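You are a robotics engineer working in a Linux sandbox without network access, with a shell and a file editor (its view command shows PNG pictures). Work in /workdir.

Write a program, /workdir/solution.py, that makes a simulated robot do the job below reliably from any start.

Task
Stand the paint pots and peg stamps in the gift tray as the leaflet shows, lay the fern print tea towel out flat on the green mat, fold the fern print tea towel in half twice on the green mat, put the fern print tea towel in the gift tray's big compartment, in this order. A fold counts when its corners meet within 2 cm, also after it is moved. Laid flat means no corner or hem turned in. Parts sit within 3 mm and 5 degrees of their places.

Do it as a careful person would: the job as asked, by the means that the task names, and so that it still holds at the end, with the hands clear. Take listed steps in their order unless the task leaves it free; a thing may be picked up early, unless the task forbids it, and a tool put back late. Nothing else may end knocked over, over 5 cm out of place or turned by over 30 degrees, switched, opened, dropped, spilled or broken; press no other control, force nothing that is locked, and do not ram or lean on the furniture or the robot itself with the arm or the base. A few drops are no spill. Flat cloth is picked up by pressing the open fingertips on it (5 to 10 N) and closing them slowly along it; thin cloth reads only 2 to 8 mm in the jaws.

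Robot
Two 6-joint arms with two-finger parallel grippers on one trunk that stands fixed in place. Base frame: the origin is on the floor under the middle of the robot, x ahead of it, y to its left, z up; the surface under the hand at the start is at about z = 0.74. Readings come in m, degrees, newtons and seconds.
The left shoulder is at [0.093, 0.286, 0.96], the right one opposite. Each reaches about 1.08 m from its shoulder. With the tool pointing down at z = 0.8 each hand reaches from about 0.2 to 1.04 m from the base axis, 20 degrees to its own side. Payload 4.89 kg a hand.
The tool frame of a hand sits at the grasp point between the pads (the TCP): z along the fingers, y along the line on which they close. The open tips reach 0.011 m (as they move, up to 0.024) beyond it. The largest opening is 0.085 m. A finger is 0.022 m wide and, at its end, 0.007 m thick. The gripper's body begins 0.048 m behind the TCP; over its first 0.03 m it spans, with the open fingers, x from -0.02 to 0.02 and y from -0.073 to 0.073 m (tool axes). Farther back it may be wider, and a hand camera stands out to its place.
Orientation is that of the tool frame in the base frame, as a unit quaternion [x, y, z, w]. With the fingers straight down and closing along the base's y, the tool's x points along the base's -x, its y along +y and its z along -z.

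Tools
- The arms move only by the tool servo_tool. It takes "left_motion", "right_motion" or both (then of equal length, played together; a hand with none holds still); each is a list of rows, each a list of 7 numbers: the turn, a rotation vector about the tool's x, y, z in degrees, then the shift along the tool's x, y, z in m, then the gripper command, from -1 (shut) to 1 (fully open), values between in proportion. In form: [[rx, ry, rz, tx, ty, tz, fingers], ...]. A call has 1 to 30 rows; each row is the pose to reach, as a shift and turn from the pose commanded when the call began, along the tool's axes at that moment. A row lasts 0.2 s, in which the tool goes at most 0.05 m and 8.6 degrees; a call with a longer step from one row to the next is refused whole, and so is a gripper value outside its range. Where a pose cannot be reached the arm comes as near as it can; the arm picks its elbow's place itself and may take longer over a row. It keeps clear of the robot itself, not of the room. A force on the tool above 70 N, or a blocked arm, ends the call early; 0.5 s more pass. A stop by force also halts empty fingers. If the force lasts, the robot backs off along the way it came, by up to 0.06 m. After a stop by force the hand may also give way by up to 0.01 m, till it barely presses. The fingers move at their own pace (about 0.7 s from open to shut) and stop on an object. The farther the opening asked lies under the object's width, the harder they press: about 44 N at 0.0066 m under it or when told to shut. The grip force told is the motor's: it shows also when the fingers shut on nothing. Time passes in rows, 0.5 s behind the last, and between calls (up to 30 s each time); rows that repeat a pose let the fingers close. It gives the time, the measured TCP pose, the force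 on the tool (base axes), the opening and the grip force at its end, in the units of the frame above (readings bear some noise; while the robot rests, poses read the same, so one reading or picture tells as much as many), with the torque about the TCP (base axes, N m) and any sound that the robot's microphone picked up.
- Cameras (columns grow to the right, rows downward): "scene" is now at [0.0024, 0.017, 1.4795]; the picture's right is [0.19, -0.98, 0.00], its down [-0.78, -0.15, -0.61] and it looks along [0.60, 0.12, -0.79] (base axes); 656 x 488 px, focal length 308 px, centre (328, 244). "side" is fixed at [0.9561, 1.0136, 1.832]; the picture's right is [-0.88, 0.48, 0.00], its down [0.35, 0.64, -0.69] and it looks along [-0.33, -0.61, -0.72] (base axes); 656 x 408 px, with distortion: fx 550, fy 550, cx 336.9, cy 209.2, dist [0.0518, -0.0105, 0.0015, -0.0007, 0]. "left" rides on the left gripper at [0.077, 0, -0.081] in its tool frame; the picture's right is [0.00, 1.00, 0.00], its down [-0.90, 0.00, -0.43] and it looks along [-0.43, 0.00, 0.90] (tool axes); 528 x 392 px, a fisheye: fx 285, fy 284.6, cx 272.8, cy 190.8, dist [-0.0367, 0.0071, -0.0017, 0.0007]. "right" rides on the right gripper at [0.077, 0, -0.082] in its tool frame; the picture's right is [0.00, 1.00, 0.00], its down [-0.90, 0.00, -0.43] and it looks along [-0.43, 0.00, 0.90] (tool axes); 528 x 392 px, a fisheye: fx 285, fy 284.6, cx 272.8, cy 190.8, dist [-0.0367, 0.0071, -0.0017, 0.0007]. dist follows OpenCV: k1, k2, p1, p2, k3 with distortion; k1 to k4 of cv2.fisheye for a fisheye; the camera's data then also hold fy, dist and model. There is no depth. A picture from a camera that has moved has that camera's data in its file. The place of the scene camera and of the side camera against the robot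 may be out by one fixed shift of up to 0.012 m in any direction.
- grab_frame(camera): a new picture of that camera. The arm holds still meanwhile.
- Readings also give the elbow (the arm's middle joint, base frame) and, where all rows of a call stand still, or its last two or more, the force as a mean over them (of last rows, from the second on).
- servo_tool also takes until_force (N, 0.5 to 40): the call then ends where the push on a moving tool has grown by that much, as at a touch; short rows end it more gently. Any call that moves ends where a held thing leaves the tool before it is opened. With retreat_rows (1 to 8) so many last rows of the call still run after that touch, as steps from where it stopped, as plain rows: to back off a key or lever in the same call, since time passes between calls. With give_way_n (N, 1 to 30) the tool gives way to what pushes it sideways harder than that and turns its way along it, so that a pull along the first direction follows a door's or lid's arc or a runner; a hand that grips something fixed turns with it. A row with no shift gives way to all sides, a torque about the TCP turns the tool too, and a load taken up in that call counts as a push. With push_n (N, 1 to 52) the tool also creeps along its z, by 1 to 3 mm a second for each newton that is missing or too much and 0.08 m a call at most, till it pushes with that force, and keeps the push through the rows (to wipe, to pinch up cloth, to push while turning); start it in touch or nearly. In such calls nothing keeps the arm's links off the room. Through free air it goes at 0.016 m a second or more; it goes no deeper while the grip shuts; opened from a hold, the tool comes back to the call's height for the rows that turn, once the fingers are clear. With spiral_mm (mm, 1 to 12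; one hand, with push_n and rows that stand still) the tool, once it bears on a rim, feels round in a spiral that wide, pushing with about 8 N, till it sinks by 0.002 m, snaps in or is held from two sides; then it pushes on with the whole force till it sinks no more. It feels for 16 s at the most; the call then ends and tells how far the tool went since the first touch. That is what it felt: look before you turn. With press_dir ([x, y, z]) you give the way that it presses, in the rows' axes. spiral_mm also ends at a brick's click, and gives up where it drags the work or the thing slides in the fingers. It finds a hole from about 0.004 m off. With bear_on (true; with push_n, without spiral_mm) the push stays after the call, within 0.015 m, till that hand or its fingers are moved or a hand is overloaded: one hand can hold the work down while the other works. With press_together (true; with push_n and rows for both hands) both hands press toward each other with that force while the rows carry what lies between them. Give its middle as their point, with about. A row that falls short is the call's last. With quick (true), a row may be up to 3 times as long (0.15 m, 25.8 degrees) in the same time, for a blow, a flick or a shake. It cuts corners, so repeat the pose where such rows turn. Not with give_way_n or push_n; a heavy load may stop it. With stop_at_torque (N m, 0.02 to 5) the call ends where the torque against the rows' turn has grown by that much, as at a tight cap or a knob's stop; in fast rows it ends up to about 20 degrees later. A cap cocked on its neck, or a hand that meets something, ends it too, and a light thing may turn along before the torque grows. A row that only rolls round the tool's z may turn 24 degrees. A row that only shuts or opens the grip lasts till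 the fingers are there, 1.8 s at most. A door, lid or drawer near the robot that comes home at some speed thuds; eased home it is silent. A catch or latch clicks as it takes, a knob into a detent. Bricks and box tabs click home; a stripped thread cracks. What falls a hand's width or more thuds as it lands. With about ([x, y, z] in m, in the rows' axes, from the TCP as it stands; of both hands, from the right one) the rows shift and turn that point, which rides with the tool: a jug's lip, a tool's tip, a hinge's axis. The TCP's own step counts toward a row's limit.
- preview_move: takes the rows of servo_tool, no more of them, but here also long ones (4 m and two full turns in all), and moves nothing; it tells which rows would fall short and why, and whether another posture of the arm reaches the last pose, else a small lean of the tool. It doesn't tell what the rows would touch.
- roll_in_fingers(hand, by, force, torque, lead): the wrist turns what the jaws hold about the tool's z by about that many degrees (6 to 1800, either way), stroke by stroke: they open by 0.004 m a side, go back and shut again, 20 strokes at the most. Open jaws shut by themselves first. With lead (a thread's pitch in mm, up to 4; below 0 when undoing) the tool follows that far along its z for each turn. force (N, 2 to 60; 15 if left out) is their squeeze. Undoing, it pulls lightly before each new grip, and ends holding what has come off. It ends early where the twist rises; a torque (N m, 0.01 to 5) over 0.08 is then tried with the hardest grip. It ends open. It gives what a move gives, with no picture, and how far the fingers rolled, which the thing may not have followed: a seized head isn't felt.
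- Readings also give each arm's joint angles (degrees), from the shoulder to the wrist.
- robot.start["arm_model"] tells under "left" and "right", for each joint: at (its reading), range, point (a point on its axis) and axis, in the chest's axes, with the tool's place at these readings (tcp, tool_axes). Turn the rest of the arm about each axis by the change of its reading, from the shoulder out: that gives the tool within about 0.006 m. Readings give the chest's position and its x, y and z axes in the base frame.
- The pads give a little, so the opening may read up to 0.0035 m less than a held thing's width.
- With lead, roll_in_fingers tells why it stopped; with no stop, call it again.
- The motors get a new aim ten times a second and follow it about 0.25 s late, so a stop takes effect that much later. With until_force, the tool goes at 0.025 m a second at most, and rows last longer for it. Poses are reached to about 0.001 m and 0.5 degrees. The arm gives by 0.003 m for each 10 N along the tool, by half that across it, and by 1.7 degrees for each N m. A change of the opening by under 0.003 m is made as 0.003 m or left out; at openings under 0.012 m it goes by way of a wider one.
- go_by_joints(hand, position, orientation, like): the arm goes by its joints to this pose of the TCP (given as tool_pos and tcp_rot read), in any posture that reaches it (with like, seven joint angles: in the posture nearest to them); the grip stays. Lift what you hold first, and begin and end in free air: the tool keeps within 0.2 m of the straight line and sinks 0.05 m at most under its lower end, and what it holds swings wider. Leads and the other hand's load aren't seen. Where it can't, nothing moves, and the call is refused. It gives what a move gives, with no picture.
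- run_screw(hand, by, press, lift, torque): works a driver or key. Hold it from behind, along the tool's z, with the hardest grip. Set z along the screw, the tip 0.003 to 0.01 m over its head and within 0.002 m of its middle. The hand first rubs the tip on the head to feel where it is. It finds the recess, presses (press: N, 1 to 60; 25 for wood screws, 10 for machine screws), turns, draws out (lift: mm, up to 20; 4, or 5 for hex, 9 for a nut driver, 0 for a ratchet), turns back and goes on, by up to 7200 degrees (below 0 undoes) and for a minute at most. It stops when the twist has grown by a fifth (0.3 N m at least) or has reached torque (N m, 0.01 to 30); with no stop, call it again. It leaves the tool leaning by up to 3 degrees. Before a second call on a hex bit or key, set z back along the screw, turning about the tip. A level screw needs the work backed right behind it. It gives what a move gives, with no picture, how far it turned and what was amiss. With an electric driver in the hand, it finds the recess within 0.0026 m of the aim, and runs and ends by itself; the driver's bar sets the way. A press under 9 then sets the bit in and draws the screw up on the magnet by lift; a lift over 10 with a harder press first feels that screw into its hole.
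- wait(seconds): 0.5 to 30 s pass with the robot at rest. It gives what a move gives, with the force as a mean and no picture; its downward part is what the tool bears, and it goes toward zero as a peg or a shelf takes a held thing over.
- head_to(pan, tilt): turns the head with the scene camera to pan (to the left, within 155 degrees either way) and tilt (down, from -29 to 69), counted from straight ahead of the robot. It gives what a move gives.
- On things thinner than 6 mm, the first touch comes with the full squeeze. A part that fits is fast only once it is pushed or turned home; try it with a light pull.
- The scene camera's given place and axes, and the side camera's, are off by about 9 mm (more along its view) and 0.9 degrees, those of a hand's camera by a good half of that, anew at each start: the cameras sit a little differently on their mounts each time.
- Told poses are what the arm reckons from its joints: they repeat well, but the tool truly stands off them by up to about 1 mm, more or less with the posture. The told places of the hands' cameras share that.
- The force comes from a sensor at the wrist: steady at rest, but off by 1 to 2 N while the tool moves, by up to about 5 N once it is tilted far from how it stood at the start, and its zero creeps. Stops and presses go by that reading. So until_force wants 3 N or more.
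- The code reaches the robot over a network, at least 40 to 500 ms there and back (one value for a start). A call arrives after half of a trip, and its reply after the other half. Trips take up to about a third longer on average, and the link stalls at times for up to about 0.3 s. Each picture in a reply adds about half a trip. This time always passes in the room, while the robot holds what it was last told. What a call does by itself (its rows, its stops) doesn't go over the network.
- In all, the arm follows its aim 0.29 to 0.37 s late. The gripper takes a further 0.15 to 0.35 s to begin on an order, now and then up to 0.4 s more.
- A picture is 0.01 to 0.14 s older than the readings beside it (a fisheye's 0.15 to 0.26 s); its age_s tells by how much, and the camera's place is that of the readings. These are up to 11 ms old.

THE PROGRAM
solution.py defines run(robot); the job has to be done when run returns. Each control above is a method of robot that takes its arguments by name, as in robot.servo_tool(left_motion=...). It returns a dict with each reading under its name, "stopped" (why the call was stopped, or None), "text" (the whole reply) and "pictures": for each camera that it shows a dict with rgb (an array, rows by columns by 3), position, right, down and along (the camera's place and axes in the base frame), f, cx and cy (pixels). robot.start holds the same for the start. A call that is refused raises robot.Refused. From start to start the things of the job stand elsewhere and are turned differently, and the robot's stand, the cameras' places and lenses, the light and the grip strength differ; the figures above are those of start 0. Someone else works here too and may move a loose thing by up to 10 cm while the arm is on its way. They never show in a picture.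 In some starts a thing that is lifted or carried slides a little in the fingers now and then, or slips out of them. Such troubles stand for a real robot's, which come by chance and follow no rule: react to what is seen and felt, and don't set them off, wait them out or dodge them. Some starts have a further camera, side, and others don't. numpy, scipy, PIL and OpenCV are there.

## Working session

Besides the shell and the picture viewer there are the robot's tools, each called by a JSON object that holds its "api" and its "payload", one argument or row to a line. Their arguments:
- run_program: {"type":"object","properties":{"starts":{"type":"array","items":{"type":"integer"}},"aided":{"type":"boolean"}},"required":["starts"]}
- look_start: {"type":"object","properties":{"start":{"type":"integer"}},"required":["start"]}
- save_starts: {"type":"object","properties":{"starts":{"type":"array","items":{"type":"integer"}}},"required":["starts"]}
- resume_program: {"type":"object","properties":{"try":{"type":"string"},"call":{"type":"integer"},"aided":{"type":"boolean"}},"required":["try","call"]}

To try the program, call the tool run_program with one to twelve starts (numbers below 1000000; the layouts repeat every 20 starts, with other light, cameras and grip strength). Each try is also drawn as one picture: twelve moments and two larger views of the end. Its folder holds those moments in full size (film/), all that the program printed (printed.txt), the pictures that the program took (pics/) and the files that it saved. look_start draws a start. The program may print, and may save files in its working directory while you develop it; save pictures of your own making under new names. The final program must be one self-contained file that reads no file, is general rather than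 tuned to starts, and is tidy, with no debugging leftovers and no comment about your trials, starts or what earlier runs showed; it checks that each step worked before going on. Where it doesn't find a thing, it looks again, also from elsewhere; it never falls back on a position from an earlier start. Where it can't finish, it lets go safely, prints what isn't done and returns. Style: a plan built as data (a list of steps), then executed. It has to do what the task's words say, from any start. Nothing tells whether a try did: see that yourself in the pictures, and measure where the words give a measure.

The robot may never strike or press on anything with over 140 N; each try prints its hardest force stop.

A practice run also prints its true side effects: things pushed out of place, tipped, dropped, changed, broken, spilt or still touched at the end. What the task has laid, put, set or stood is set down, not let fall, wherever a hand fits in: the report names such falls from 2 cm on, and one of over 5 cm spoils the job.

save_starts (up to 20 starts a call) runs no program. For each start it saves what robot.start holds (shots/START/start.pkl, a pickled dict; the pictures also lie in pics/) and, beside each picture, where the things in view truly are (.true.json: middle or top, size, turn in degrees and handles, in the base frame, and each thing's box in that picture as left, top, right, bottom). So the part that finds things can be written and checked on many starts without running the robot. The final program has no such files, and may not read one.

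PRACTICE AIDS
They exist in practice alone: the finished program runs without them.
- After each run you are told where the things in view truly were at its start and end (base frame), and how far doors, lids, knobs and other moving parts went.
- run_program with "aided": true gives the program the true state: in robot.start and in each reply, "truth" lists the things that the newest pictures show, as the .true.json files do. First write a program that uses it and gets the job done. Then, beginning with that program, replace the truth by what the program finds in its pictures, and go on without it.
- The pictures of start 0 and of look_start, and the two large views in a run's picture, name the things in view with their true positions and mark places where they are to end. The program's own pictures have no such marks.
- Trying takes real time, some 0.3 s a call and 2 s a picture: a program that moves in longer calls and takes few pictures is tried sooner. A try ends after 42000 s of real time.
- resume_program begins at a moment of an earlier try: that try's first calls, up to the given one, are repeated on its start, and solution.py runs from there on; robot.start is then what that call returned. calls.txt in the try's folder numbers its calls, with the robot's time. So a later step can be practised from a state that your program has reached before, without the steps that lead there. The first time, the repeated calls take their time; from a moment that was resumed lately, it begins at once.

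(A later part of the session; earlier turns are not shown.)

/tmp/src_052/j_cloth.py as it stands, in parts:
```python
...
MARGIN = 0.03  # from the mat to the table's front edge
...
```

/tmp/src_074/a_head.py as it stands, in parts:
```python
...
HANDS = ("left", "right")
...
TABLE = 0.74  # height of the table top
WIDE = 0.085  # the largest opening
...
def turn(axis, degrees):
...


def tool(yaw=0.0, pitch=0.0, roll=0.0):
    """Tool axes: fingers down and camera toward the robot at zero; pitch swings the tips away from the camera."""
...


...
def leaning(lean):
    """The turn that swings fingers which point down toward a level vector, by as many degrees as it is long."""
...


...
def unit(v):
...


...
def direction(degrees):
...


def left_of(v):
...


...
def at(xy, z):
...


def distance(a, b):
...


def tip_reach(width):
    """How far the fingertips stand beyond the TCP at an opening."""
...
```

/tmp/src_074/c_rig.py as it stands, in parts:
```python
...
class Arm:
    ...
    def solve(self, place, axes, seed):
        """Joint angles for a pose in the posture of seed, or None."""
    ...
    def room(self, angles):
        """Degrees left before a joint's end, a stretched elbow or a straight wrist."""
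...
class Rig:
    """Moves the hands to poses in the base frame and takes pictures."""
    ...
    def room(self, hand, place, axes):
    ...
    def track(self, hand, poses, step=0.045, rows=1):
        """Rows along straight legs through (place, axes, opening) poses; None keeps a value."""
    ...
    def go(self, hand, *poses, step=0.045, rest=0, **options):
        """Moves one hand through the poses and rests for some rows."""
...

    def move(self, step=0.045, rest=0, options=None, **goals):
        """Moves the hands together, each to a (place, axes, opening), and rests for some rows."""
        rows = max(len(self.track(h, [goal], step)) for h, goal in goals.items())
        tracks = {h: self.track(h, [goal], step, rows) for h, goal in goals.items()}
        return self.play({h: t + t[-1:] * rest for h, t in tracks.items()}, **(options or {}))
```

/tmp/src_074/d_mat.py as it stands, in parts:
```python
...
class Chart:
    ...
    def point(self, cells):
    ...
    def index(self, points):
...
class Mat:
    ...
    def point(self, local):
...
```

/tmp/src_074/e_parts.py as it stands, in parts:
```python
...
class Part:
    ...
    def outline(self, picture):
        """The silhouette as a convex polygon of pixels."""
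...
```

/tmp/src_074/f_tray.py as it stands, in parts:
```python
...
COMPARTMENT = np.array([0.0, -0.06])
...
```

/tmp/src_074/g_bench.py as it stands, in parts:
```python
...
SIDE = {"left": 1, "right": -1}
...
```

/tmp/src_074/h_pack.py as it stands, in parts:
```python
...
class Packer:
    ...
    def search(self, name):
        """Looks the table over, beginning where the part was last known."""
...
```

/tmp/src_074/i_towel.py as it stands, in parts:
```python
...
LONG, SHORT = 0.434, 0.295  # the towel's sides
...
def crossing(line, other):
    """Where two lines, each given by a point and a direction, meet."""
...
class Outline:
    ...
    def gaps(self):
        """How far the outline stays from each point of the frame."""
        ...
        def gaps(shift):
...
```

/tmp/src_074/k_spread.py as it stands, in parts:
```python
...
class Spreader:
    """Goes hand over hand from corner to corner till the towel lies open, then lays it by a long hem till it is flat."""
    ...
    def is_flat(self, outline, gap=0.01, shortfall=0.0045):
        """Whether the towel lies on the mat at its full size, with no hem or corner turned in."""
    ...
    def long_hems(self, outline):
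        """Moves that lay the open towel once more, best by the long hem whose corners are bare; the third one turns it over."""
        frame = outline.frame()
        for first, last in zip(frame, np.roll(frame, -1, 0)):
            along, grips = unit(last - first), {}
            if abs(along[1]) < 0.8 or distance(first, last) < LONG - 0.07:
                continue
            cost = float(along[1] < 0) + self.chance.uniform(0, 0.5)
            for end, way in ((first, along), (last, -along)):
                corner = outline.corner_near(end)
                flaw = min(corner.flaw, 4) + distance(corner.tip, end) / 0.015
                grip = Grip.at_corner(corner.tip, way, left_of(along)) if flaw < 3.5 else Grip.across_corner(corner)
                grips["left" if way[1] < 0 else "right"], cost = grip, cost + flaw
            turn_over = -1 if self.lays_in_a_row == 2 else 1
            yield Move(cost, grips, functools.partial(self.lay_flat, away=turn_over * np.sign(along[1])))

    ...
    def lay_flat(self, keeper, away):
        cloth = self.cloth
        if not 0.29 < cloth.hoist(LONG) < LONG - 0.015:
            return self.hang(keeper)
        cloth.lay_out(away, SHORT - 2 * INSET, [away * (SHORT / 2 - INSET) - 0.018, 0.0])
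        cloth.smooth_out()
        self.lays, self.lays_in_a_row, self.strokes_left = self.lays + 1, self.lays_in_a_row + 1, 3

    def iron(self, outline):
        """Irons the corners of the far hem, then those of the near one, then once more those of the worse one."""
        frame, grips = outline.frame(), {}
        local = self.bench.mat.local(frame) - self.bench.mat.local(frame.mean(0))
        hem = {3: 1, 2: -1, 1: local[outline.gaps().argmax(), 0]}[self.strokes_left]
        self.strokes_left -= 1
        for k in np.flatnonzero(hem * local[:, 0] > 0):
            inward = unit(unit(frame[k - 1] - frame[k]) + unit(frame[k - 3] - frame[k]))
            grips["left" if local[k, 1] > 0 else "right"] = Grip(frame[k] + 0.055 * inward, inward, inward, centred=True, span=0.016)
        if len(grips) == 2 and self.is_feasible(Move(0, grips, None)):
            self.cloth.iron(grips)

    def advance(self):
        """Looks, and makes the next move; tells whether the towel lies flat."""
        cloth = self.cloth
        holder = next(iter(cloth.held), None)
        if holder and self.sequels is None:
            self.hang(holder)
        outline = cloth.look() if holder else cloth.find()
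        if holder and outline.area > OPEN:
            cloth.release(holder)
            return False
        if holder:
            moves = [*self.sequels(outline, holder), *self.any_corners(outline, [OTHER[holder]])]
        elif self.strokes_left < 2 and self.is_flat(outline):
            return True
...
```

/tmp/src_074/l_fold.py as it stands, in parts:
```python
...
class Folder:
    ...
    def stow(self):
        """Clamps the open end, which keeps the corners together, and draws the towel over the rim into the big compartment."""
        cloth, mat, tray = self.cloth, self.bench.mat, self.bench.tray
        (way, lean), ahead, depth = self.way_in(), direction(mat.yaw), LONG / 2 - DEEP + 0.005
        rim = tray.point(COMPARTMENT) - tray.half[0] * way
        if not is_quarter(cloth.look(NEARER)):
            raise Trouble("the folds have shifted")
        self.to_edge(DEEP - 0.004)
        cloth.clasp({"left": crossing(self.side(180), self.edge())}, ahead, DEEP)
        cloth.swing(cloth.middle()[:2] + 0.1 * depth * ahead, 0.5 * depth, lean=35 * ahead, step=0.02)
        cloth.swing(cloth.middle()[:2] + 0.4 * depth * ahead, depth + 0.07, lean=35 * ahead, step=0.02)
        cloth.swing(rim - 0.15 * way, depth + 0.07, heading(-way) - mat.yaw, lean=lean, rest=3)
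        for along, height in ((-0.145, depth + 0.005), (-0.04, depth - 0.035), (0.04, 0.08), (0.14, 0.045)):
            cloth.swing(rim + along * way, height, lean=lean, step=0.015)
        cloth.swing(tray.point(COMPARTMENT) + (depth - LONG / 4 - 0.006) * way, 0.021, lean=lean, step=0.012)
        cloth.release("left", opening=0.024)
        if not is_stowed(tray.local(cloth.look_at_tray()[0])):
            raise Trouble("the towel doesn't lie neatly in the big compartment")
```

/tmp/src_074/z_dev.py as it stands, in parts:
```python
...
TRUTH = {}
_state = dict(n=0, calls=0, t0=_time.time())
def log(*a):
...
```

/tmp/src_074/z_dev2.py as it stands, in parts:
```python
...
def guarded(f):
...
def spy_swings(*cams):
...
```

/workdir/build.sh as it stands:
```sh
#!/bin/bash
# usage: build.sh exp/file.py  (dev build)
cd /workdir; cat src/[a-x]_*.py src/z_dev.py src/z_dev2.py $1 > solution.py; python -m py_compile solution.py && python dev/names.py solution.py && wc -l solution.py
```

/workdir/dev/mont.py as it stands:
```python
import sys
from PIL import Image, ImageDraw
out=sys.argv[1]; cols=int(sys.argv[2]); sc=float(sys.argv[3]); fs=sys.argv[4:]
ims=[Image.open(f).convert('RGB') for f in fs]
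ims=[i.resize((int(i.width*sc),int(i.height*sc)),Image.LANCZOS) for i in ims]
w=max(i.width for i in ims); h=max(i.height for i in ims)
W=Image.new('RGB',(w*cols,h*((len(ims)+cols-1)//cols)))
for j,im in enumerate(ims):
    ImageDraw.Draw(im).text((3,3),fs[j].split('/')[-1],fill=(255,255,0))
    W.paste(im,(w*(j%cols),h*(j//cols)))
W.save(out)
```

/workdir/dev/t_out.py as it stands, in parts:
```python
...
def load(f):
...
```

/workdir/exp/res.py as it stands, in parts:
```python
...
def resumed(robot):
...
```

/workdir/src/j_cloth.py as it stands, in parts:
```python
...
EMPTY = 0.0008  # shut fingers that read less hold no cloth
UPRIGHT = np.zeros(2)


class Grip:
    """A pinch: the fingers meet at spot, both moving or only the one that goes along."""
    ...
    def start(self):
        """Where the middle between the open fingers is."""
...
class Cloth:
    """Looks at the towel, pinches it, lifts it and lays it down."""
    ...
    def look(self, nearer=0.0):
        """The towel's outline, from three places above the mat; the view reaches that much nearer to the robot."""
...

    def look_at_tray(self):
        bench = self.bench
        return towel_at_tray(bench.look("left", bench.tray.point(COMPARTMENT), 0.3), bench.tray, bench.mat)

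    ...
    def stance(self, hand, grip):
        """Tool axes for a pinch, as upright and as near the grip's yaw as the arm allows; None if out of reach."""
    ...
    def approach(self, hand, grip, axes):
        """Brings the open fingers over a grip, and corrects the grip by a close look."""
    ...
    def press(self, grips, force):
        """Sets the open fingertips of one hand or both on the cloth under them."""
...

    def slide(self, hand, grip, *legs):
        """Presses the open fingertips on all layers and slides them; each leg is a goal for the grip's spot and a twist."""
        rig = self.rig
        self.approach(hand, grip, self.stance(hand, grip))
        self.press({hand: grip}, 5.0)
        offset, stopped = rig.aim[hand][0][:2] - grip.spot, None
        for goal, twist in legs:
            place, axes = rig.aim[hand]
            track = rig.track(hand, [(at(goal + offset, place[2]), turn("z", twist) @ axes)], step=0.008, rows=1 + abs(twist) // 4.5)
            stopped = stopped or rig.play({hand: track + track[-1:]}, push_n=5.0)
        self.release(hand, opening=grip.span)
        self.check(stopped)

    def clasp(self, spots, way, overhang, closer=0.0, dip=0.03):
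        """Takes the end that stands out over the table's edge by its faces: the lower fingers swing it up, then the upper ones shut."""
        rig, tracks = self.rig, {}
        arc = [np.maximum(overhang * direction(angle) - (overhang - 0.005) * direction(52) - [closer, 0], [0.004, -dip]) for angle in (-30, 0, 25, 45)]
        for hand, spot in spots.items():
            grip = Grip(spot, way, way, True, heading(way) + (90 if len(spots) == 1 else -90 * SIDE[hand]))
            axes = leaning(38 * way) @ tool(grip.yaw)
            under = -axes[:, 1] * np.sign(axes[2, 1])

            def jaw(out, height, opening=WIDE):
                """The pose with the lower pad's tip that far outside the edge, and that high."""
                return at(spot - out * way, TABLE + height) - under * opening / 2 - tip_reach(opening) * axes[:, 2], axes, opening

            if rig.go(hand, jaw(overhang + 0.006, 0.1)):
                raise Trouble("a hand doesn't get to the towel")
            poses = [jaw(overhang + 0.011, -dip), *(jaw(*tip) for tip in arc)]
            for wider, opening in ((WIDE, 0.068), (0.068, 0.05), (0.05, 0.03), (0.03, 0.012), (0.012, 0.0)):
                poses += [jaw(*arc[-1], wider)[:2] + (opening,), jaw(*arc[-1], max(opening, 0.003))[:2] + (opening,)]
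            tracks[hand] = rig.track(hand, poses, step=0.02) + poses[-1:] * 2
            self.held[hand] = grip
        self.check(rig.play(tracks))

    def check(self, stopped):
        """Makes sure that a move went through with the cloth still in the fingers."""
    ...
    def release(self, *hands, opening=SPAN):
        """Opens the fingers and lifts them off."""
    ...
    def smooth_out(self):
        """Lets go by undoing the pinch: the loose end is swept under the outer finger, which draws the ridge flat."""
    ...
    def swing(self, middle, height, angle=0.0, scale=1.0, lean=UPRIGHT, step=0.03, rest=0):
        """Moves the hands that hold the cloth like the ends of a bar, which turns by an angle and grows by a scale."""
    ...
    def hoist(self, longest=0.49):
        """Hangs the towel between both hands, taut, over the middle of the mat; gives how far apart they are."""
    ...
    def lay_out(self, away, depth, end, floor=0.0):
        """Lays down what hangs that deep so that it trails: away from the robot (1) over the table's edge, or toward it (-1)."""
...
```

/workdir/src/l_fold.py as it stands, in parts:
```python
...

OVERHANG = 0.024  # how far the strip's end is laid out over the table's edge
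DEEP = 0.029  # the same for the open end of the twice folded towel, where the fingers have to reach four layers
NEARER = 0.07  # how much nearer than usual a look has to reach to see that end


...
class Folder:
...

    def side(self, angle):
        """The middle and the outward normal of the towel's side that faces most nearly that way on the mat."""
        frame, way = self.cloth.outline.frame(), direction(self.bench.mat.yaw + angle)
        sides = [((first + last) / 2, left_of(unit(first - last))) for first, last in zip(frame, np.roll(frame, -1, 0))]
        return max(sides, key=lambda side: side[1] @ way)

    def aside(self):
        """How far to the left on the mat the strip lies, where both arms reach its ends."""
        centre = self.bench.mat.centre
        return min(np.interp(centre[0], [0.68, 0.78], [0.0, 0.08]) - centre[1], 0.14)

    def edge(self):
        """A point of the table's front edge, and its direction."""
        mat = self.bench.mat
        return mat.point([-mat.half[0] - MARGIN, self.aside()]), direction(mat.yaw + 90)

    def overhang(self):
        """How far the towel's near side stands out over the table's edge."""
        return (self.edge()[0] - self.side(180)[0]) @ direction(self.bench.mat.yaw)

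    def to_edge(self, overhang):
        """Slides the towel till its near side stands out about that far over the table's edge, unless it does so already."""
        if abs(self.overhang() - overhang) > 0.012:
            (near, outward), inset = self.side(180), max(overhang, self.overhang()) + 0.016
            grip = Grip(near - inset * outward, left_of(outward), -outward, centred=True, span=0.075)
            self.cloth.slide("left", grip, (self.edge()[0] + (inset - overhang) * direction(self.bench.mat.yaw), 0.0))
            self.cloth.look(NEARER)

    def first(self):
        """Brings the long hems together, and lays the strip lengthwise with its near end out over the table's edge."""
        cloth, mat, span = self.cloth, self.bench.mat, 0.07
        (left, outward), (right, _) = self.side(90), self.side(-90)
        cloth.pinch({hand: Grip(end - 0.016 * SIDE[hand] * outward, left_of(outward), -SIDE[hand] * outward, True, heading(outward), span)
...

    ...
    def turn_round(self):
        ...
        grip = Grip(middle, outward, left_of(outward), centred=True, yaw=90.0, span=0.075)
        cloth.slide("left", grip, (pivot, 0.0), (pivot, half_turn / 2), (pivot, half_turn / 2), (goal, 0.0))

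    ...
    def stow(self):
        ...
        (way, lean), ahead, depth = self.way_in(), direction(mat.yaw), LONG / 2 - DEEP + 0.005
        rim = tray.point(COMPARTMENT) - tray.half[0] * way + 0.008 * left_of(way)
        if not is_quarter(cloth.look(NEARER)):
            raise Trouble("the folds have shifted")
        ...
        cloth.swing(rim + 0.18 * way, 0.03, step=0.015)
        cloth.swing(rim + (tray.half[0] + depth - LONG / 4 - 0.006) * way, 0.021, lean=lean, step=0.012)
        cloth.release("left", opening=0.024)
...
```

```bash
cd /workdir && python - <<'EOF'
p='src/l_fold.py'; s=open(p).read()
s=s.replace(" + 0.008 * left_of(way)\n","\n").replace("cloth.swing(rim + (tray.half[0] + depth - LONG / 4 - 0.006) * way, 0.021","cloth.swing(tray.point(COMPARTMENT) + (depth - LONG / 4 - 0.006) * way, 0.021")
open(p,'w').write(s)
EOF
for s in runs/073_* runs/074_*; do python dev/fs.py $s | sed 's/|c[0-9]* /|/g; s/([0-9 ]*)//g; s/RuntimeError: CAPPED//g' | grep -o 'hem  s[0-9]*[<>] |o[0-9]* [01]*\.[0-9]*' | sed "s/hem  //; s/ |/ /" | tr '\n' ';' | sed "s#^#${s:5} #"; echo; done
```

```text
073_start81 s328< o04 .63;s375< o07 .96;
073_start83 s309< o04 .85;
073_start84 s420> o04 .47;s375< o05 .98;
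073_start87 s367< o04 .89;
073_start89 s403< o04 .54;s365< o07 .96;
073_start90 s401< o04 .58;s361< o07 .83;s339< o16 .84;
073_start93 s360< o04 .59;s367< o07 .89;
073_start95 s399< o04 .51;s369< o07 .94;
073_start96 s363< o04 .90;
073_start98 s358< o05 .83;
074_start81 s403< o04 .54;s396< o15 .55;s358< o18 .95;
074_start83 s291< o05 .61;s359< o08 .94;
074_start84 s330< o05 .83;
074_start87 s400< o04 .51;s353< o07 .90;
074_start89 s438> o04 .22;s261< o05 .17;s390< o08 .87;
074_start90 s353< o04 .89;
074_start93 s314< o04 .70;s332< o10 .88;
074_start95 s376< o05 .58;s376< o08 .96;
074_start96 s386< o04 .56;s366< o07 .93;
074_start98 s379< o05 .95;
```

```bash
cd /workdir/runs && python ../dev/mont.py ../dev/m.png 5 0.72 073_start81/o07.png 073_start83/o04.png 073_start84/o05.png 073_start87/o04.png 073_start89/o07.png 073_start90/o07.png 073_start90/o16.png 073_start93/o07.png 073_start95/o07.png 073_start96/o04.png 073_start98/o05.png 074_start81/o18.png 074_start83/o08.png 074_start84/o05.png 074_start87/o07.png 074_start89/o08.png 074_start90/o04.png 074_start93/o10.png 074_start96/o07.png 074_start98/o05.png
```

```text
(no output)
```

View /workdir/dev/m.png

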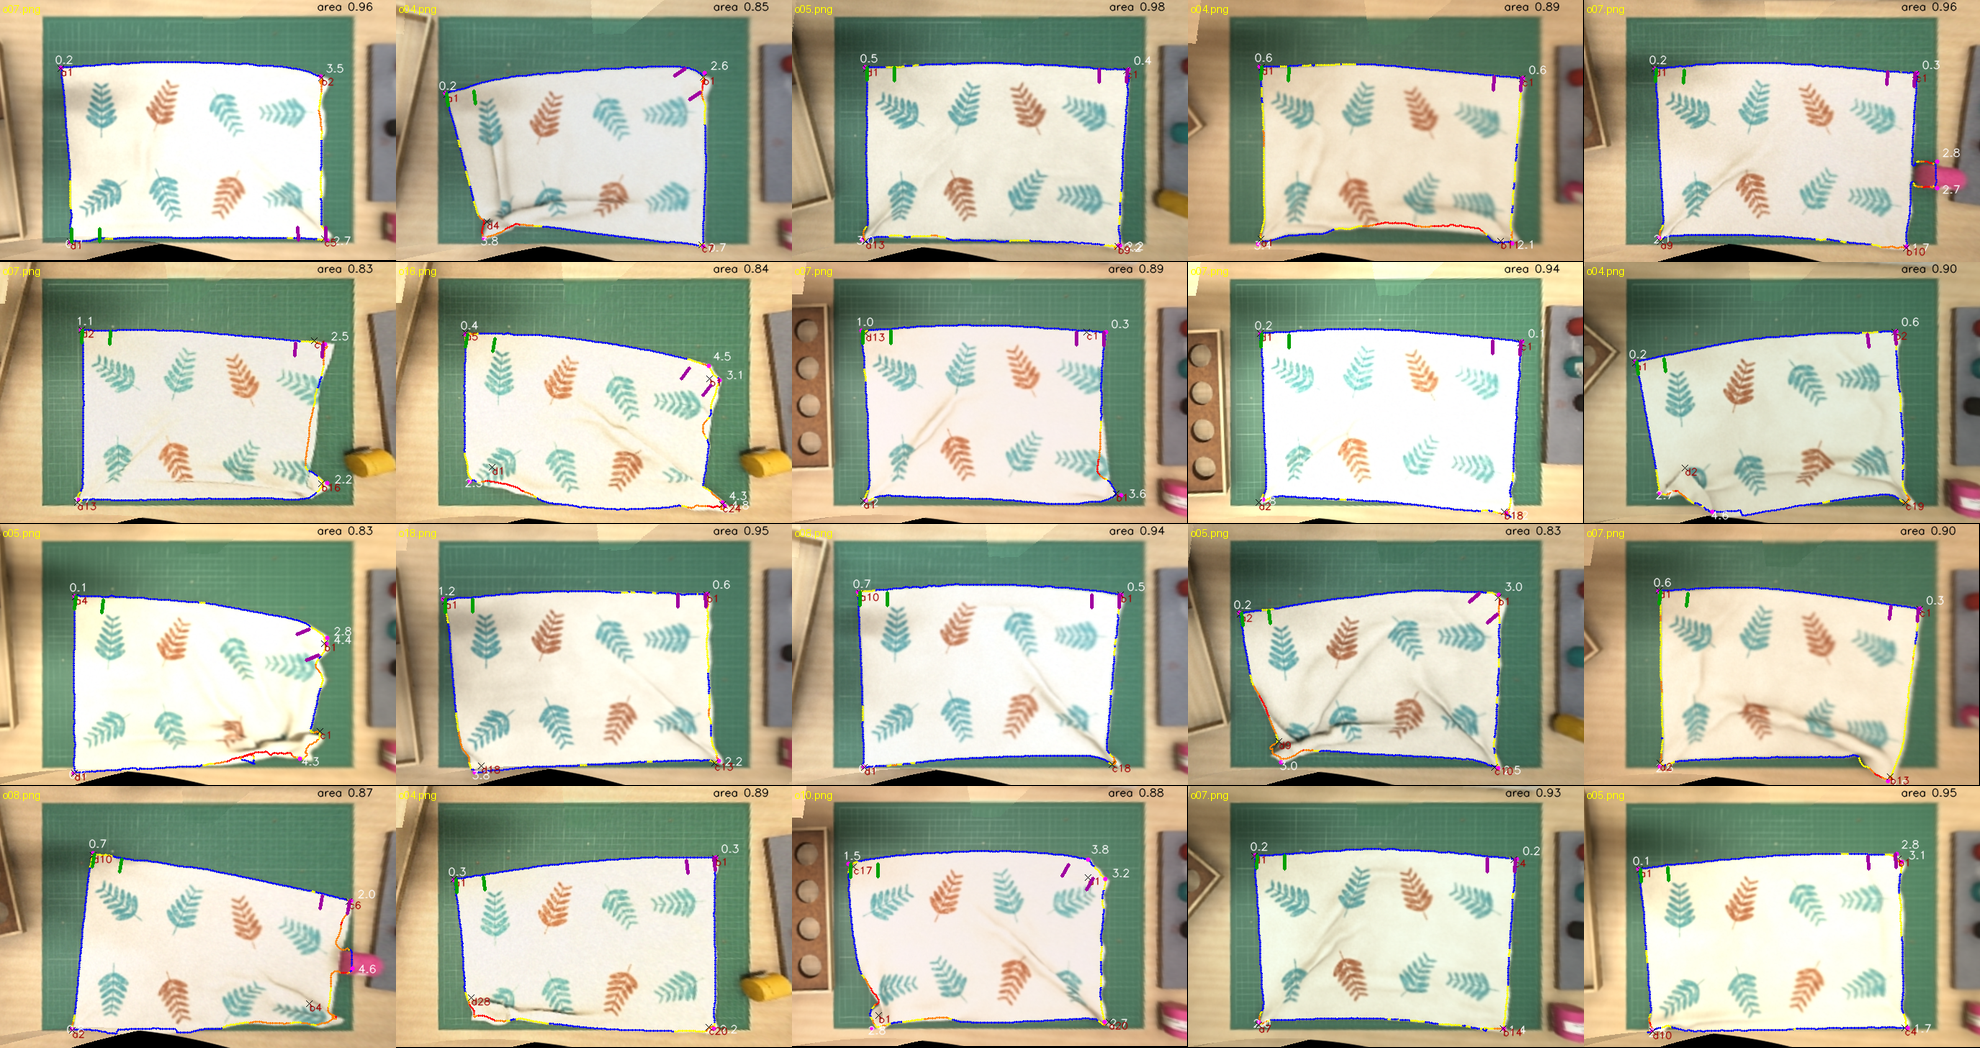

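```bash
cd /workdir && cat > dev/endg.py <<'EOF'
import sys, re
for d in sys.argv[1:]:
    out = []; name = ''
    for l in open(d + '/log.txt'):
        m = re.search(r'\] (o\d+) area ([\d.]+)', l)
        if m: name = m.group(1) + ' ' + m.group(2).lstrip('0')
        if 'STATE' in l:
            cs = re.findall(r'([abcd])\[(..)\] in(-?\d+) z(-?\d+)', l)
            out.append(name + '{' + ','.join(f'{c}{p}{i}' + ('^' if int(z) > 2 else '') for c, p, i, z in cs if int(i) > 7) + '}')
        if re.search(r'\] lay_flat \(', l): out.append('LAY')
        if re.search(r'\] lay_out \(-1', l) and out and out[-1] == 'LAY': out[-1] += '<'
        if re.search(r'\] iron \(', l): out.append('i')
        if re.search(r'\] hang \(', l) and out: out.append('HANG')
        if 'START' in l: break
    print(d[5:], ' '.join(out))
EOF
python dev/endg.py runs/073_* runs/074_*
```

```text
073_start81 o07 .96{bFR10} LAY< o08 .98{bFR8} i o09 1.00{} i o10 1.01{} o11 1.01{}
073_start83 LAY o06 1.00{dNL13} i o07 1.01{dNL11} i o08 1.03{} o09 1.02{}
073_start84 o05 .98{} LAY o06 1.00{} i o07 1.02{} i o08 1.02{} o09 1.02{}
073_start87 LAY o05 .98{bNR15^} i o06 1.01{bNR13^} i o07 1.00{} o08 1.01{bNR9^}
073_start89 o07 .96{bNR40^,dFL10} LAY o08 .99{dFL20} i o09 1.00{dFL24} i o10 1.00{dFL10^} o11 1.00{dFL10^}
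073_start90 LAY< LAY o10 .92{bNR20^,cFR14,dFL11} LAY LAY LAY HANG
073_start93 LAY o08 .94{cFR12,dFL25} i o09 .98{bNR8^,cFR8,dFL28} i o10 .99{cFR11,dFL28} i o11 .98{cFR17,dFL43} LAY< o12 .99{bNR33,dFL40} i o13 .99{bNR33,dFL45} i o14 .99{bNR34,dFL41} i o15 .99{bNR32,dFL44} o16 .98{bNR36,dFL41} LAY< LAY LAY HANG
073_start95 o07 .94{bNR8^} LAY o08 .99{bNR9^} i o09 1.01{bNR9^} i o10 1.01{} o11 1.01{}
073_start96 LAY o05 .99{bFR8} i o06 1.01{} i o07 1.01{} o08 1.01{}
073_start98 LAY o06 .90{aFL11^,bFR61,cNR9^} LAY< o07 .99{bFR12^} i o08 1.01{} i o09 1.01{} o10 1.01{}
074_start81 o18 .95{aFL8,dNL28^}
074_start83 o08 .94{aFL9^} LAY o09 1.00{} i o10 1.01{} i o11 1.02{} o12 1.01{}
074_start84 LAY o06 .99{bFR16,dNL14^} i o07 1.01{dNL12^} i o08 1.02{} o09 1.02{}
074_start87 o07 .90{dFL8} LAY o08 1.00{bNR11^} i o09 1.01{bNR11^} i o10 1.01{} o11 1.01{}
074_start89 LAY o09 .99{bNR34^,cFR8} i o10 1.01{bNR31^} i o11 1.01{bNR12^} o12 1.00{bNR12^}
074_start90 LAY o05 .97{cNR13^} i o06 1.00{cNR11^} i o07 1.00{} o08 1.00{}
074_start93 LAY o11 .93{aNR9^,bNL11,cFL11^,dFR30^} LAY< o12 .97{cFL10^,dFR39} i o13 1.00{dFR38} i o14 1.00{dFR39} i o15 1.00{dFR39} LAY LAY LAY HANG
074_start95 o08 .96{bNR29^,cFR8} LAY o09 .99{} i o10 1.00{} i o11 1.01{} o12 1.01{}
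074_start96 o07 .93{cFR9^} LAY o08 .98{} i o09 1.00{} i o10 .98{} i o11 .99{} LAY o12 1.00{} i o13 1.01{} i o14 1.00{} o15 1.00{}
074_start98 o05 .95{bFR9} LAY o06 .99{} i o07 1.01{} i o08 1.01{} o09 1.02{}
```

```bash
cd /workdir && rm -rf /tmp/src_080 && cp -r src /tmp/src_080 && grep -n "o11 area\|o08 area" runs/073_start93/log.txt | cut -c1-80 && python - <<'EOF'
p='src/j_cloth.py'; s=open(p).read()
a=s.index('    def slide(self, hand, grip, *legs):'); b=s.index('    def clasp(self')
s=s[:a]+'''    def slide(self, grips, *legs):
        """Presses the open fingertips on all layers and slides them; each leg gives the grips' spots a goal each, and a twist."""
        rig, stopped = self.rig, None
        for hand, grip in grips.items():
            self.approach(hand, grip, self.stance(hand, grip))
        self.press(grips, 5.0)
        offsets = {hand: rig.aim[hand][0][:2] - grip.spot for hand, grip in grips.items()}
        for *goals, twist in legs:
            poses = {hand: (at(goal + offsets[hand], rig.aim[hand][0][2]), turn("z", twist) @ rig.aim[hand][1])
                     for hand, goal in zip(grips, goals)}
            stopped = stopped or rig.move(step=0.008, rows=1 + abs(twist) // 4.5, rest=1, options={"push_n": 5.0}, **poses)
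        self.release(*grips, opening=max(grip.span for grip in grips.values()))
        self.check(stopped)

'''+s[b:]
s=s.replace('''    def look_at_tray(self):''','''    def side(self, angle):
        """The middle and the outward normal of the towel's side that faces most nearly that way on the mat."""
        frame, way = self.outline.frame(), direction(self.bench.mat.yaw + angle)
        sides = [((first + last) / 2, left_of(unit(first - last))) for first, last in zip(frame, np.roll(frame, -1, 0))]
        return max(sides, key=lambda side: side[1] @ way)

    def edge(self, aside=0.0):
        """A point of the table's front edge, and its direction."""
        mat = self.bench.mat
        return mat.point([-mat.half[0] - MARGIN, aside]), direction(mat.yaw + 90)

    def look_at_tray(self):''')
s=s.replace('''UPRIGHT = np.zeros(2)
''','''OVERHANG = 0.024  # how far a hem is laid out over the table's edge, to be taken by its faces
NEARER = 0.07  # how much nearer than usual a look has to reach to see that hem
UPRIGHT = np.zeros(2)
''')
open(p,'w').write(s)

p='src/c_rig.py'; s=open(p).read()
s=s.replace('''    def move(self, step=0.045, rest=0, options=None, **goals):''','''    def move(self, step=0.045, rows=1, rest=0, options=None, **goals):''')
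s=s.replace("rows = max(len(self.track(h, [goal], step)) for h, goal in goals.items())","rows = max(len(self.track(h, [goal], step, rows)) for h, goal in goals.items())")
open(p,'w').write(s)

p='src/l_fold.py'; s=open(p).read()
a=s.index('    def side(self, angle):'); b=s.index('    def aside(self):'); s=s[:a]+s[b:]
a=s.index('    def edge(self):'); b=s.index('    def overhang(self):'); s=s[:a]+s[b:]
s=s.replace('''OVERHANG = 0.024  # how far the strip's end is laid out over the table's edge
DEEP = 0.029  # the same for the open end of the twice folded towel, where the fingers have to reach four layers
NEARER = 0.07  # how much nearer than usual a look has to reach to see that end
''','''DEEP = 0.029  # the overhang of the twice folded towel's open end, where the fingers have to reach four layers
''')
s=s.replace('''        return (self.edge()[0] - self.side(180)[0]) @''','''        return (self.cloth.edge()[0] - self.cloth.side(180)[0]) @''')
a=s.index('        if abs(self.overhang() - overhang) > 0.012:'); b=s.index('    def first(self):')
s=s[:a]+'''        cloth, ahead = self.cloth, direction(self.bench.mat.yaw)
        if abs(self.overhang() - overhang) > 0.012:
            (near, outward), inset = cloth.side(180), max(overhang, self.overhang()) + 0.016
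            grip = Grip(near - inset * outward, left_of(outward), -outward, centred=True, span=0.075)
            cloth.slide({"left": grip}, (cloth.edge(self.aside())[0] + (inset - overhang) * ahead, 0.0))
            cloth.look(NEARER)

'''+s[b:]
s=s.replace("self.side(","cloth.side(").replace("self.edge()","cloth.edge()").replace("self.cloth.cloth.","self.cloth.")
s=s.replace('cloth.slide("left", grip, (pivot','cloth.slide({"left": grip}, (pivot')
open(p,'w').write(s)

p='src/k_spread.py'; s=open(p).read()
s=s.replace('''best by the long hem whose corners are bare; the third one turns it over."""''','''best by the long hem whose corners are bare."""''')
s=s.replace('''            turn_over = -1 if self.lays_in_a_row == 2 else 1
''','').replace("away=turn_over * np.sign(along[1])","away=np.sign(along[1])")
s=s.replace('''        cloth.smooth_out()
        self.lays, self.lays_in_a_row, self.strokes_left = self.lays + 1, self.lays_in_a_row + 1, 3
''','''        cloth.smooth_out()
        self.count_lay()

    def count_lay(self):
        self.lays, self.lays_in_a_row, self.strokes_left = self.lays + 1, self.lays_in_a_row + 1, 3

    def along_near_hem(self, hand, inset):
        """The line across the towel that runs that far inside the short hem on one hand's side."""
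        middle, outward = self.cloth.side(90 * SIDE[hand])
        return middle - inset * outward, left_of(outward)

    def turn_over(self):
        """Slides the near hem over the table's edge and lays the towel by it, which brings up what was turned under."""
        cloth, mat = self.cloth, self.bench.mat
        (near, outward), ahead, inset = cloth.side(180), direction(mat.yaw), OVERHANG + 0.018
        line = near - inset * outward, left_of(outward)
        grips = {hand: Grip(crossing(line, self.along_near_hem(hand, 0.06)), line[1], -outward, centred=True) for hand in HANDS}
        aside = distance(*(grip.spot for grip in grips.values())) / 2 + 0.001
        cloth.slide(grips, (*(cloth.edge(SIDE[hand] * aside)[0] + (inset - OVERHANG) * ahead for hand in HANDS), 0.0))
        cloth.look(NEARER)
        cloth.clasp({hand: crossing(cloth.edge(), self.along_near_hem(hand, 0.035)) for hand in HANDS}, ahead, OVERHANG, closer=0.004)
        cloth.hoist(LONG)
        end = np.array([SHORT / 2 - 0.04, 0.0])
        cloth.lay_out(1, SHORT - 0.02, end - [0.01, 0.0])
        cloth.swing(mat.point(end), 0.014, lean=-25 * ahead, step=0.01)
        cloth.release(*HANDS, opening=0.03)
        self.count_lay()
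''')
s=s.replace('''Grip(frame[k] + 0.055 * inward, inward''','''Grip(frame[k] + max(0.055, 2 * outline.gaps()[k] + 0.02) * inward, inward''')
open(p,'w').write(s)
EOF
sed -n 1,200p runs/073_start93/log.txt | grep -n "o11\|STATE" | cut -c1-220 | head -8
```

```text
95:[ 350.1 c179] o08 area 0.94 [0.3, 0.7, 2.4, 4.7] [435. 293.] T [[430, 183, 74
125:[ 436.6 c233] o11 area 0.98 [0.2, 0.5, 0.6, 3.2] [438. 298.] T [[458, 181, 7
96:[ 350.1 c179]    STATE  a[NL] in5 z1 b[NR] in7 z6 c[FR] in12 z1 d[FL] in25 z1 sides [434, 270, 372, 280] open 0.94 mid [565. -39.] | [283.  293.4 401.2 445.2] [ 8.2 12.  12.4  6.3]
106:[ 378.9 c197]    STATE  a[NL] in2 z1 b[NR] in8 z6 c[FR] in8 z1 d[FL] in28 z1 sides [436, 290, 374, 285] open 0.96 mid [588. -40.] | [291.7 297.2 412.3 442.5] [ 7.7  1.1 13.9  2.9]
116:[ 407.6 c215]    STATE  a[NL] in3 z1 b[NR] in7 z7 c[FR] in11 z1 d[FL] in28 z1 sides [435, 294, 374, 287] open 0.98 mid [570. -41.] | [295.9 296.1 414.7 446. ] [ 6.5  0.9 13.3  4.6]
125:[ 436.6 c233] o11 area 0.98 [0.2, 0.5, 0.6, 3.2] [438. 298.] T [[458, 181, 741], [448, -254, 747], [736, -227, 741], [725, 140, 741]] open 0.97 top 0.756 sides [435, 289, 367, 270]
126:[ 436.6 c233]    STATE  a[NL] in2 z1 b[NR] in6 z7 c[FR] in17 z1 d[FL] in43 z1 sides [435, 289, 367, 270] open 0.97 mid [597. -38.] | [288.5 297.2 421.2 443. ] [ 7.   5.6 23.   2.5]
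143:[ 500.0 c262]    STATE  a[NL] in-0 z1 b[NR] in33 z1 c[FR] in6 z1 d[FL] in40 z1 sides [418, 254, 399, 272] open 0.98 mid [551. -19.] | [289.7 296.6 430.1 437.8] [21.5  6.1 22.3  1.1]
153:[ 529.2 c280]    STATE  a[NL] in3 z1 b[NR] in33 z1 c[FR] in5 z1 d[FL] in45 z1 sides [417, 255, 400, 268] open 0.98 mid [574. -16.] | [286.4 299.4 431.1 441.6] [20.6  6.3 23.7  3.7]
163:[ 558.4 c298]    STATE  a[NL] in4 z1 b[NR] in34 z1 c[FR] in5 z1 d[FL] in41 z1 sides [415, 254, 399, 275] open 0.97 mid [551. -17.] | [287.7 297.3 432.6 440. ] [21.6  6.6 22.9  3.4]
```

```bash
cd /workdir && grep -n "def turn_over" src/k_spread.py && python dev/mkres.py 073_start93:233 && cp exp/res.py exp/head.py && cat > exp/s4.py <<'EOF'
_state['cap'] = 900
def corner_state(o):
    t = TRUTH['fern print tea towel']; C = np.array(t['own_corners']); F = o.frame(); mid = F.mean(0); txt = ''
    for k, c in zip('abcd', C):
        f = F[np.linalg.norm(F - c[:2], axis=1).argmin()]
        txt += f" {k}[{'F' if f[0] > mid[0] else 'N'}{'L' if f[1] > mid[1] else 'R'}] in{(c[:2] - f) @ unit(mid - f) * 1000:.0f} z{c[2] * 1000 - 740:.0f}"
    return txt + f" sides {np.round(np.linalg.norm(C - np.roll(C, -1, 0), axis=1) * 1000).astype(int).tolist()} open {t['lies_open']} mid {np.round(mid * 1000)} | {o.sides() * 1000} {o.gaps() * 1000}"
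_look = Cloth.look
def _spy_look(self, *a):
    o = _look(self, *a)
    if o.area > 0.9 * LONG * SHORT and TRUTH: log('   STATE', corner_state(o))
    return o
Cloth.look = _spy_look
def run_(robot):
    name, bench, rig, cloth = resumed(robot); sp = Spreader(cloth); cloth.look(); spy_swings('scene')
    sp.turn_over(); o = cloth.look()
    for _ in range(2): sp.iron(o); o = cloth.look()
    print(sp.is_flat(o))
run = guarded(run_)
EOF
cat exp/head.py exp/r16.py exp/s4.py > exp/res.py; ./build.sh exp/res.py
```

```text
139:    def turn_over(self):
{'584.7': '074_start95:330', '491.7': '074_start90:250', '436.8': '073_start93:233'}
ATTR? outline min 554
2433 solution.py
```

{"api": "resume_program", "payload": {
  "try": "073_start93",
  "call": 233,
  "aided": true
}}

```text
start 93: the program ran to its end; ended at 482 s after 27 calls; force stops 0; side effects: none; picture: runs/081_start93/film.png
truly, at the start (base frame, m): gift tray middle [0.581, 0.391, 0.754], turned -178.0 degrees; teal fabric paint pot middle [0.615, -0.35, 0.771], turned -90.0 degrees; yellow fabric paint pot middle [0.467, -0.427, 0.771], turned -171.0 degrees; pink fabric paint pot middle [0.409, -0.327, 0.758], turned 93.0 degrees; blue fabric paint pot middle [0.634, -0.424, 0.771], turned -102.0 degrees; green peg stamp middle [0.553, -0.43, 0.771], turned 90.0 degrees; red peg stamp middle [0.68, -0.35, 0.771], turned 130.0 degrees; black peg stamp middle [0.553, -0.35, 0.771], turned 170.0 degrees; fern print tea towel middle [0.616, -0.076, 0.76], its own corners [[0.723, -0.03, 0.748], [0.658, -0.119, 0.741], [0.546, -0.162, 0.741], [0.553, 0.059, 0.741]], 24% lying open; green mat top [0.575, -0.03, 0.74], turned -90.0 degrees; gift tray's big compartment top [0.579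, 0.451, 0.745], turned -178.0 degrees; small parts board middle [0.585, -0.39, 0.744], turned -90.0 degrees; gift set leaflet middle [0.901, -0.066, 0.873], turned -95.0 degrees
truly, at the end (base frame, m): gift tray middle [0.581, 0.391, 0.754], turned -178.0 degrees; teal fabric paint pot middle [0.615, -0.35, 0.771], turned -90.0 degrees; yellow fabric paint pot middle [0.467, -0.427, 0.771], turned -171.0 degrees; pink fabric paint pot middle [0.409, -0.327, 0.758], turned 93.0 degrees; blue fabric paint pot middle [0.634, -0.424, 0.771], turned -102.0 degrees; green peg stamp middle [0.553, -0.43, 0.771], turned 90.0 degrees; red peg stamp middle [0.68, -0.35, 0.771], turned 130.0 degrees; black peg stamp middle [0.553, -0.35, 0.771], turned 170.0 degrees; fern print tea towel middle [0.47, -0.029, 0.741], its own corners [[0.325, 0.188, 0.731], [0.323, -0.247, 0.738], [0.62, -0.238, 0.741], [0.597, 0.155, 0.741]], 98% lying open; green mat top [0.575, -0.03, 0.74], turned -90.0 degrees; gift tray's big compartment top [0.579, 0.451, 0.745], turned -178.0 degrees; small parts board middle [0.585, -0.39, 0.744], turned -90.0 degrees
CRASH <run_path>.Trouble: a hand doesn't get to the towel
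t 481.4 real 1464
```

```bash
cd /workdir; d=runs/$(ls runs | tail -1); grep -v "pic \|shift\|] o[0-9]" $d/log.txt | cut -c1-230; cd $d; python ../../dev/mont.py ../../dev/m.png 3 0.9 o*.png
```

```text
[ 436.8 c0] resumed 073_start93:233 436.8 {}
[ 443.8 c6]    STATE  a[NL] in3 z1 b[NR] in7 z7 c[FR] in17 z1 d[FL] in44 z1 sides [435, 289, 367, 270] open 0.97 mid [597. -38.] | [289.3 297.1 421.1 443.6] [ 6.2  3.4 22.6  2.4]
[ 461.8 c17] s01 release tip [362.5 132.3  69.1] [40.3, 40.3] a(325,188,-9) b(323,-247,-2) c(620,-238,1) d(597,155,1)
[ 473.2 c25]    STATE  a[NL] in-2 z-9 b[NR] in-2 z-2 c[FR] in2 z1 d[FL] in39 z1 sides [435, 297, 394, 274] open 0.98 mid [474. -28.] | [285.7 287.  430.7 438.8] [ 2.   3.9 21.7  3. ]
[ 481.4 c27] Traceback (most recent call last):
  File "solution.py", line 2344, in run
    try: f(robot)
         ~^^^^^^^
  File "solution.py", line 2430, in run_
    sp.turn_over(); o = cloth.look()
    ~~~~~~~~~~~~^^
  File "solution.py", line 1949, in turn_over
    cloth.clasp({hand: crossing(cloth.edge(), self.along_near_hem(hand, 0.035)) for hand in HANDS}, ahead, OVERHANG, closer=0.004)
    ~~~~~~~~~~~^^^^^^^^^^^^^^^^^^^^^^^^^^^^^^^^^^^^^^^^^^^^^^^^^^^^^^^^^^^^^^^^^^^^^^^^^^^^^^^^^^^^^^^^^^^^^^^^^^^^^^^^^^^^^^^^^^^
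  File "solution.py", line 1657, in clasp
    raise Trouble("a hand doesn't get to the towel")
<run_path>.Trouble: a hand doesn't get to the towel
```

```bash
cd /workdir && sed -n 1,12p dev/t_lean2.py | cut -c1-220; cat > dev/t_clasp.py <<'EOF'
import glob, pickle, json, numpy as np
exec(''.join(open(f).read() for f in sorted(glob.glob('/workdir/src/[a-x]_*.py'))))
class R: pass
r = R(); r.start = pickle.load(open('/workdir/shots/13/start.pkl', 'rb')); rig = Rig(r)
print(sorted({tuple(np.round([t for t in (lambda j: j['things'] if isinstance(j, dict) else j)(json.load(open(glob.glob(f'/workdir/shots/{s}/pics/*scene.true.json')[0]))) if t['name'] == 'green mat'][0].get('centre', [0,0])[:2], 3).tolist()) for s in range(20)}))
way = np.array([1.0, 0]); ys = np.arange(0.0, 0.42, 0.05)
print('y', ys)
for ex in (0.345, 0.395, 0.445):
    for lean in (38, 30, 22):
        for yaw in (-90, 90):
            axes = leaning(lean * way) @ tool(yaw); under = -axes[:, 1] * np.sign(axes[2, 1])
            print(ex, lean, yaw, [round(min(rig.room('left', at([ex - 0.035, y], TABLE + h) - under * WIDE / 2 - tip_reach(WIDE) * axes[:, 2], axes) for h in (0.1, -0.03))) for y in ys])
axes = leaning(38 * way) @ tool(-90); arm = rig.arms['left']; print(arm.limits.T, arm.solve(np.array([0.34, 0.21, 0.87]), axes, arm.zero), arm.solve(np.array([0.34, 0.21, 0.74]), axes, arm.zero))
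EOF
python dev/t_clasp.py
```

```text
import sys,json,glob,pickle,types; sys.path.insert(0,'dev')
from lib import *
g={}; load_src(['a_head','b_camera','c_rig','d_mat','e_parts','f_tray','g_bench','h_pack','i_towel','j_cloth','k_spread','l_fold','m_plan'],g); globals().update(g)
for st in range(20):
    start=pickle.load(open(f'shots/{st}/start.pkl','rb')); T={}
    for f in glob.glob(f'shots/{st}/pics/*.true.json'):
        j=json.load(open(f)); 
        for t in (j['things'] if isinstance(j,dict) else j): T[t['name']]=t
    bench=Bench(types.SimpleNamespace(start=start)); rig=bench.rig
    bench.tray=Tray(T['gift tray']['centre'][:2],T['gift tray']['yaw']); bench.mat=Mat(T['green mat']['top'][:2],0,[.19,.26],TABLE)
    cloth=Cloth(bench); f=Folder(cloth); rooms=[]; seed=[rig.arms['left'].zero]
    def play(tracks,**k):
[(0, 0)]
y [0.   0.05 0.1  0.15 0.2  0.25 0.3  0.35 0.4 ]
0.345 38 -90 [32, 25, 17, 10, 4, -3, -28, -66, -90]
0.345 38 90 [32, 25, 17, 10, 4, -3, -28, -66, -90]
0.345 30 -90 [33, 26, 19, 12, 6, 0, -5, -30, -64]
0.345 30 90 [33, 26, 19, 12, 6, 0, -5, -30, -64]
0.345 22 -90 [34, 27, 20, 14, 8, 2, -3, -7, -9]
0.345 22 90 [34, 27, 20, 14, 8, 2, -3, -7, -9]
0.395 38 -90 [35, 28, 21, 14, 8, 2, -3, -12, -22]
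0.395 38 90 [35, 28, 21, 14, 8, 2, -3, -12, -22]
0.395 30 -90 [36, 29, 23, 17, 11, 6, 2, -2, -4]
0.395 30 90 [36, 29, 23, 17, 11, 6, 2, -2, -4]
0.395 22 -90 [38, 31, 25, 19, 14, 9, 5, 2, 0]
0.395 22 90 [38, 31, 25, 19, 14, 9, 5, 2, 0]
0.445 38 -90 [39, 32, 25, 19, 14, 9, 4, 1, -1]
0.445 38 90 [39, 32, 25, 19, 14, 9, 4, 1, -1]
0.445 30 -90 [40, 34, 28, 22, 17, 12, 9, 6, 4]
0.445 30 90 [40, 34, 28, 22, 17, 12, 9, 6, 4]
0.445 22 -90 [43, 36, 30, 25, 20, 15, 12, 9, 8]
0.445 22 90 [43, 36, 30, 25, 20, 15, 12, 9, 8]
[[-170.  -95.    2.  -66. -170. -175.]
 [ 170.  112.  164.  273.  170.  175.]] [ 25.27858719   4.49774833 161.77000822 201.50427174 105.23737095
 -69.5932243 ] [ 25.266928    57.34209198 158.85011477 251.43955158 105.22850955
 -69.60525868]
```

```bash
cd /workdir && python - <<'EOF'
import json,glob
out=[]
for st in range(20):
    T={}
    for f in glob.glob(f'shots/{st}/pics/*.true.json'):
        j=json.load(open(f))
        for t in (j['things'] if isinstance(j,dict) else j): T[t['name']]=t
    out.append((tuple(T['green mat']['top'][:2]),st))
print(sorted(out))
EOF
```

```text
[((0.575, -0.03), 13), ((0.575, 0.07), 0), ((0.575, 0.07), 4), ((0.575, 0.07), 15), ((0.625, 0.07), 10), ((0.675, -0.08), 18), ((0.675, -0.03), 12), ((0.675, -0.03), 16), ((0.675, 0.07), 5), ((0.675, 0.07), 7), ((0.725, -0.03), 9), ((0.725, -0.03), 19), ((0.725, 0.07), 2), ((0.725, 0.07), 11), ((0.725, 0.07), 17), ((0.775, -0.08), 1), ((0.775, -0.03), 3), ((0.775, -0.03), 8), ((0.775, 0.02), 6), ((0.775, 0.02), 14)]
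```

```bash
cd /workdir && python - <<'EOF'
p='src/j_cloth.py'; s=open(p).read()
s=s.replace('''            if rig.go(hand, jaw(overhang + 0.006, 0.1)):
''','''            while rig.room(hand, *jaw(overhang + 0.011, 0.06)[:2]) < 4 and distance(spot, grip.spot) < 0.05:
                spot = spot - 0.01 * SIDE[hand] * left_of(way)
            if rig.go(hand, jaw(overhang + 0.006, 0.06)):
''')
open(p,'w').write(s)
p='src/k_spread.py'; s=open(p).read()
s=s.replace('''        aside = distance(*(grip.spot for grip in grips.values())) / 2 + 0.001
        cloth.slide(grips, (*(cloth.edge(SIDE[hand] * aside)[0] + (inset - OVERHANG) * ahead for hand in HANDS), 0.0))
''','''        middle, aside = np.clip(-mat.centre[1], -0.025, 0.025), distance(*(grip.spot for grip in grips.values())) / 2 + 0.001
        cloth.slide(grips, (*(cloth.edge(middle + SIDE[hand] * aside)[0] + (inset - OVERHANG) * ahead for hand in HANDS), 0.0))
''')
open(p,'w').write(s)
EOF
cat exp/head.py exp/r16.py exp/s4.py > exp/res.py; ./build.sh exp/res.py
```

```text
ATTR? outline min 554
2435 solution.py
```

{"api": "resume_program", "payload": {
  "try": "073_start93",
  "call": 233,
  "aided": true
}}

```text
start 93: the program ran to its end; ended at 484 s after 28 calls; force stops 0; side effects: none; picture: runs/082_start93/film.png
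truly, at the start (base frame, m): gift tray middle [0.581, 0.391, 0.754], turned -178.0 degrees; teal fabric paint pot middle [0.615, -0.35, 0.771], turned -90.0 degrees; yellow fabric paint pot middle [0.467, -0.427, 0.771], turned -171.0 degrees; pink fabric paint pot middle [0.409, -0.327, 0.758], turned 93.0 degrees; blue fabric paint pot middle [0.634, -0.424, 0.771], turned -102.0 degrees; green peg stamp middle [0.553, -0.43, 0.771], turned 90.0 degrees; red peg stamp middle [0.68, -0.35, 0.771], turned 130.0 degrees; black peg stamp middle [0.553, -0.35, 0.771], turned 170.0 degrees; fern print tea towel middle [0.616, -0.076, 0.76], its own corners [[0.723, -0.03, 0.748], [0.658, -0.119, 0.741], [0.546, -0.162, 0.741], [0.553, 0.059, 0.741]], 24% lying open; green mat top [0.575, -0.03, 0.74], turned -90.0 degrees; gift tray's big compartment top [0.579, 0.451, 0.745], turned -178.0 degrees; small parts board middle [0.585, -0.39, 0.744], turned -90.0 degrees; gift set leaflet middle [0.901, -0.066, 0.873], turned -95.0 degrees
truly, at the end (base frame, m): gift tray middle [0.581, 0.391, 0.754], turned -178.0 degrees; teal fabric paint pot middle [0.615, -0.35, 0.771], turned -90.0 degrees; yellow fabric paint pot middle [0.467, -0.427, 0.771], turned -171.0 degrees; pink fabric paint pot middle [0.409, -0.327, 0.758], turned 93.0 degrees; blue fabric paint pot middle [0.634, -0.424, 0.771], turned -102.0 degrees; green peg stamp middle [0.553, -0.43, 0.771], turned 90.0 degrees; red peg stamp middle [0.68, -0.35, 0.771], turned 130.0 degrees; black peg stamp middle [0.553, -0.35, 0.771], turned 170.0 degrees; fern print tea towel middle [0.469, -0.004, 0.741], its own corners [[0.324, 0.214, 0.73], [0.322, -0.222, 0.737], [0.62, -0.214, 0.741], [0.597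, 0.179, 0.741]], 98% lying open; green mat top [0.575, -0.03, 0.74], turned -90.0 degrees; gift tray's big compartment top [0.579, 0.451, 0.745], turned -178.0 degrees; small parts board middle [0.585, -0.39, 0.744], turned -90.0 degrees
CRASH <run_path>.Trouble: a hand didn't get there with the towel
t 483.4 real 63
```

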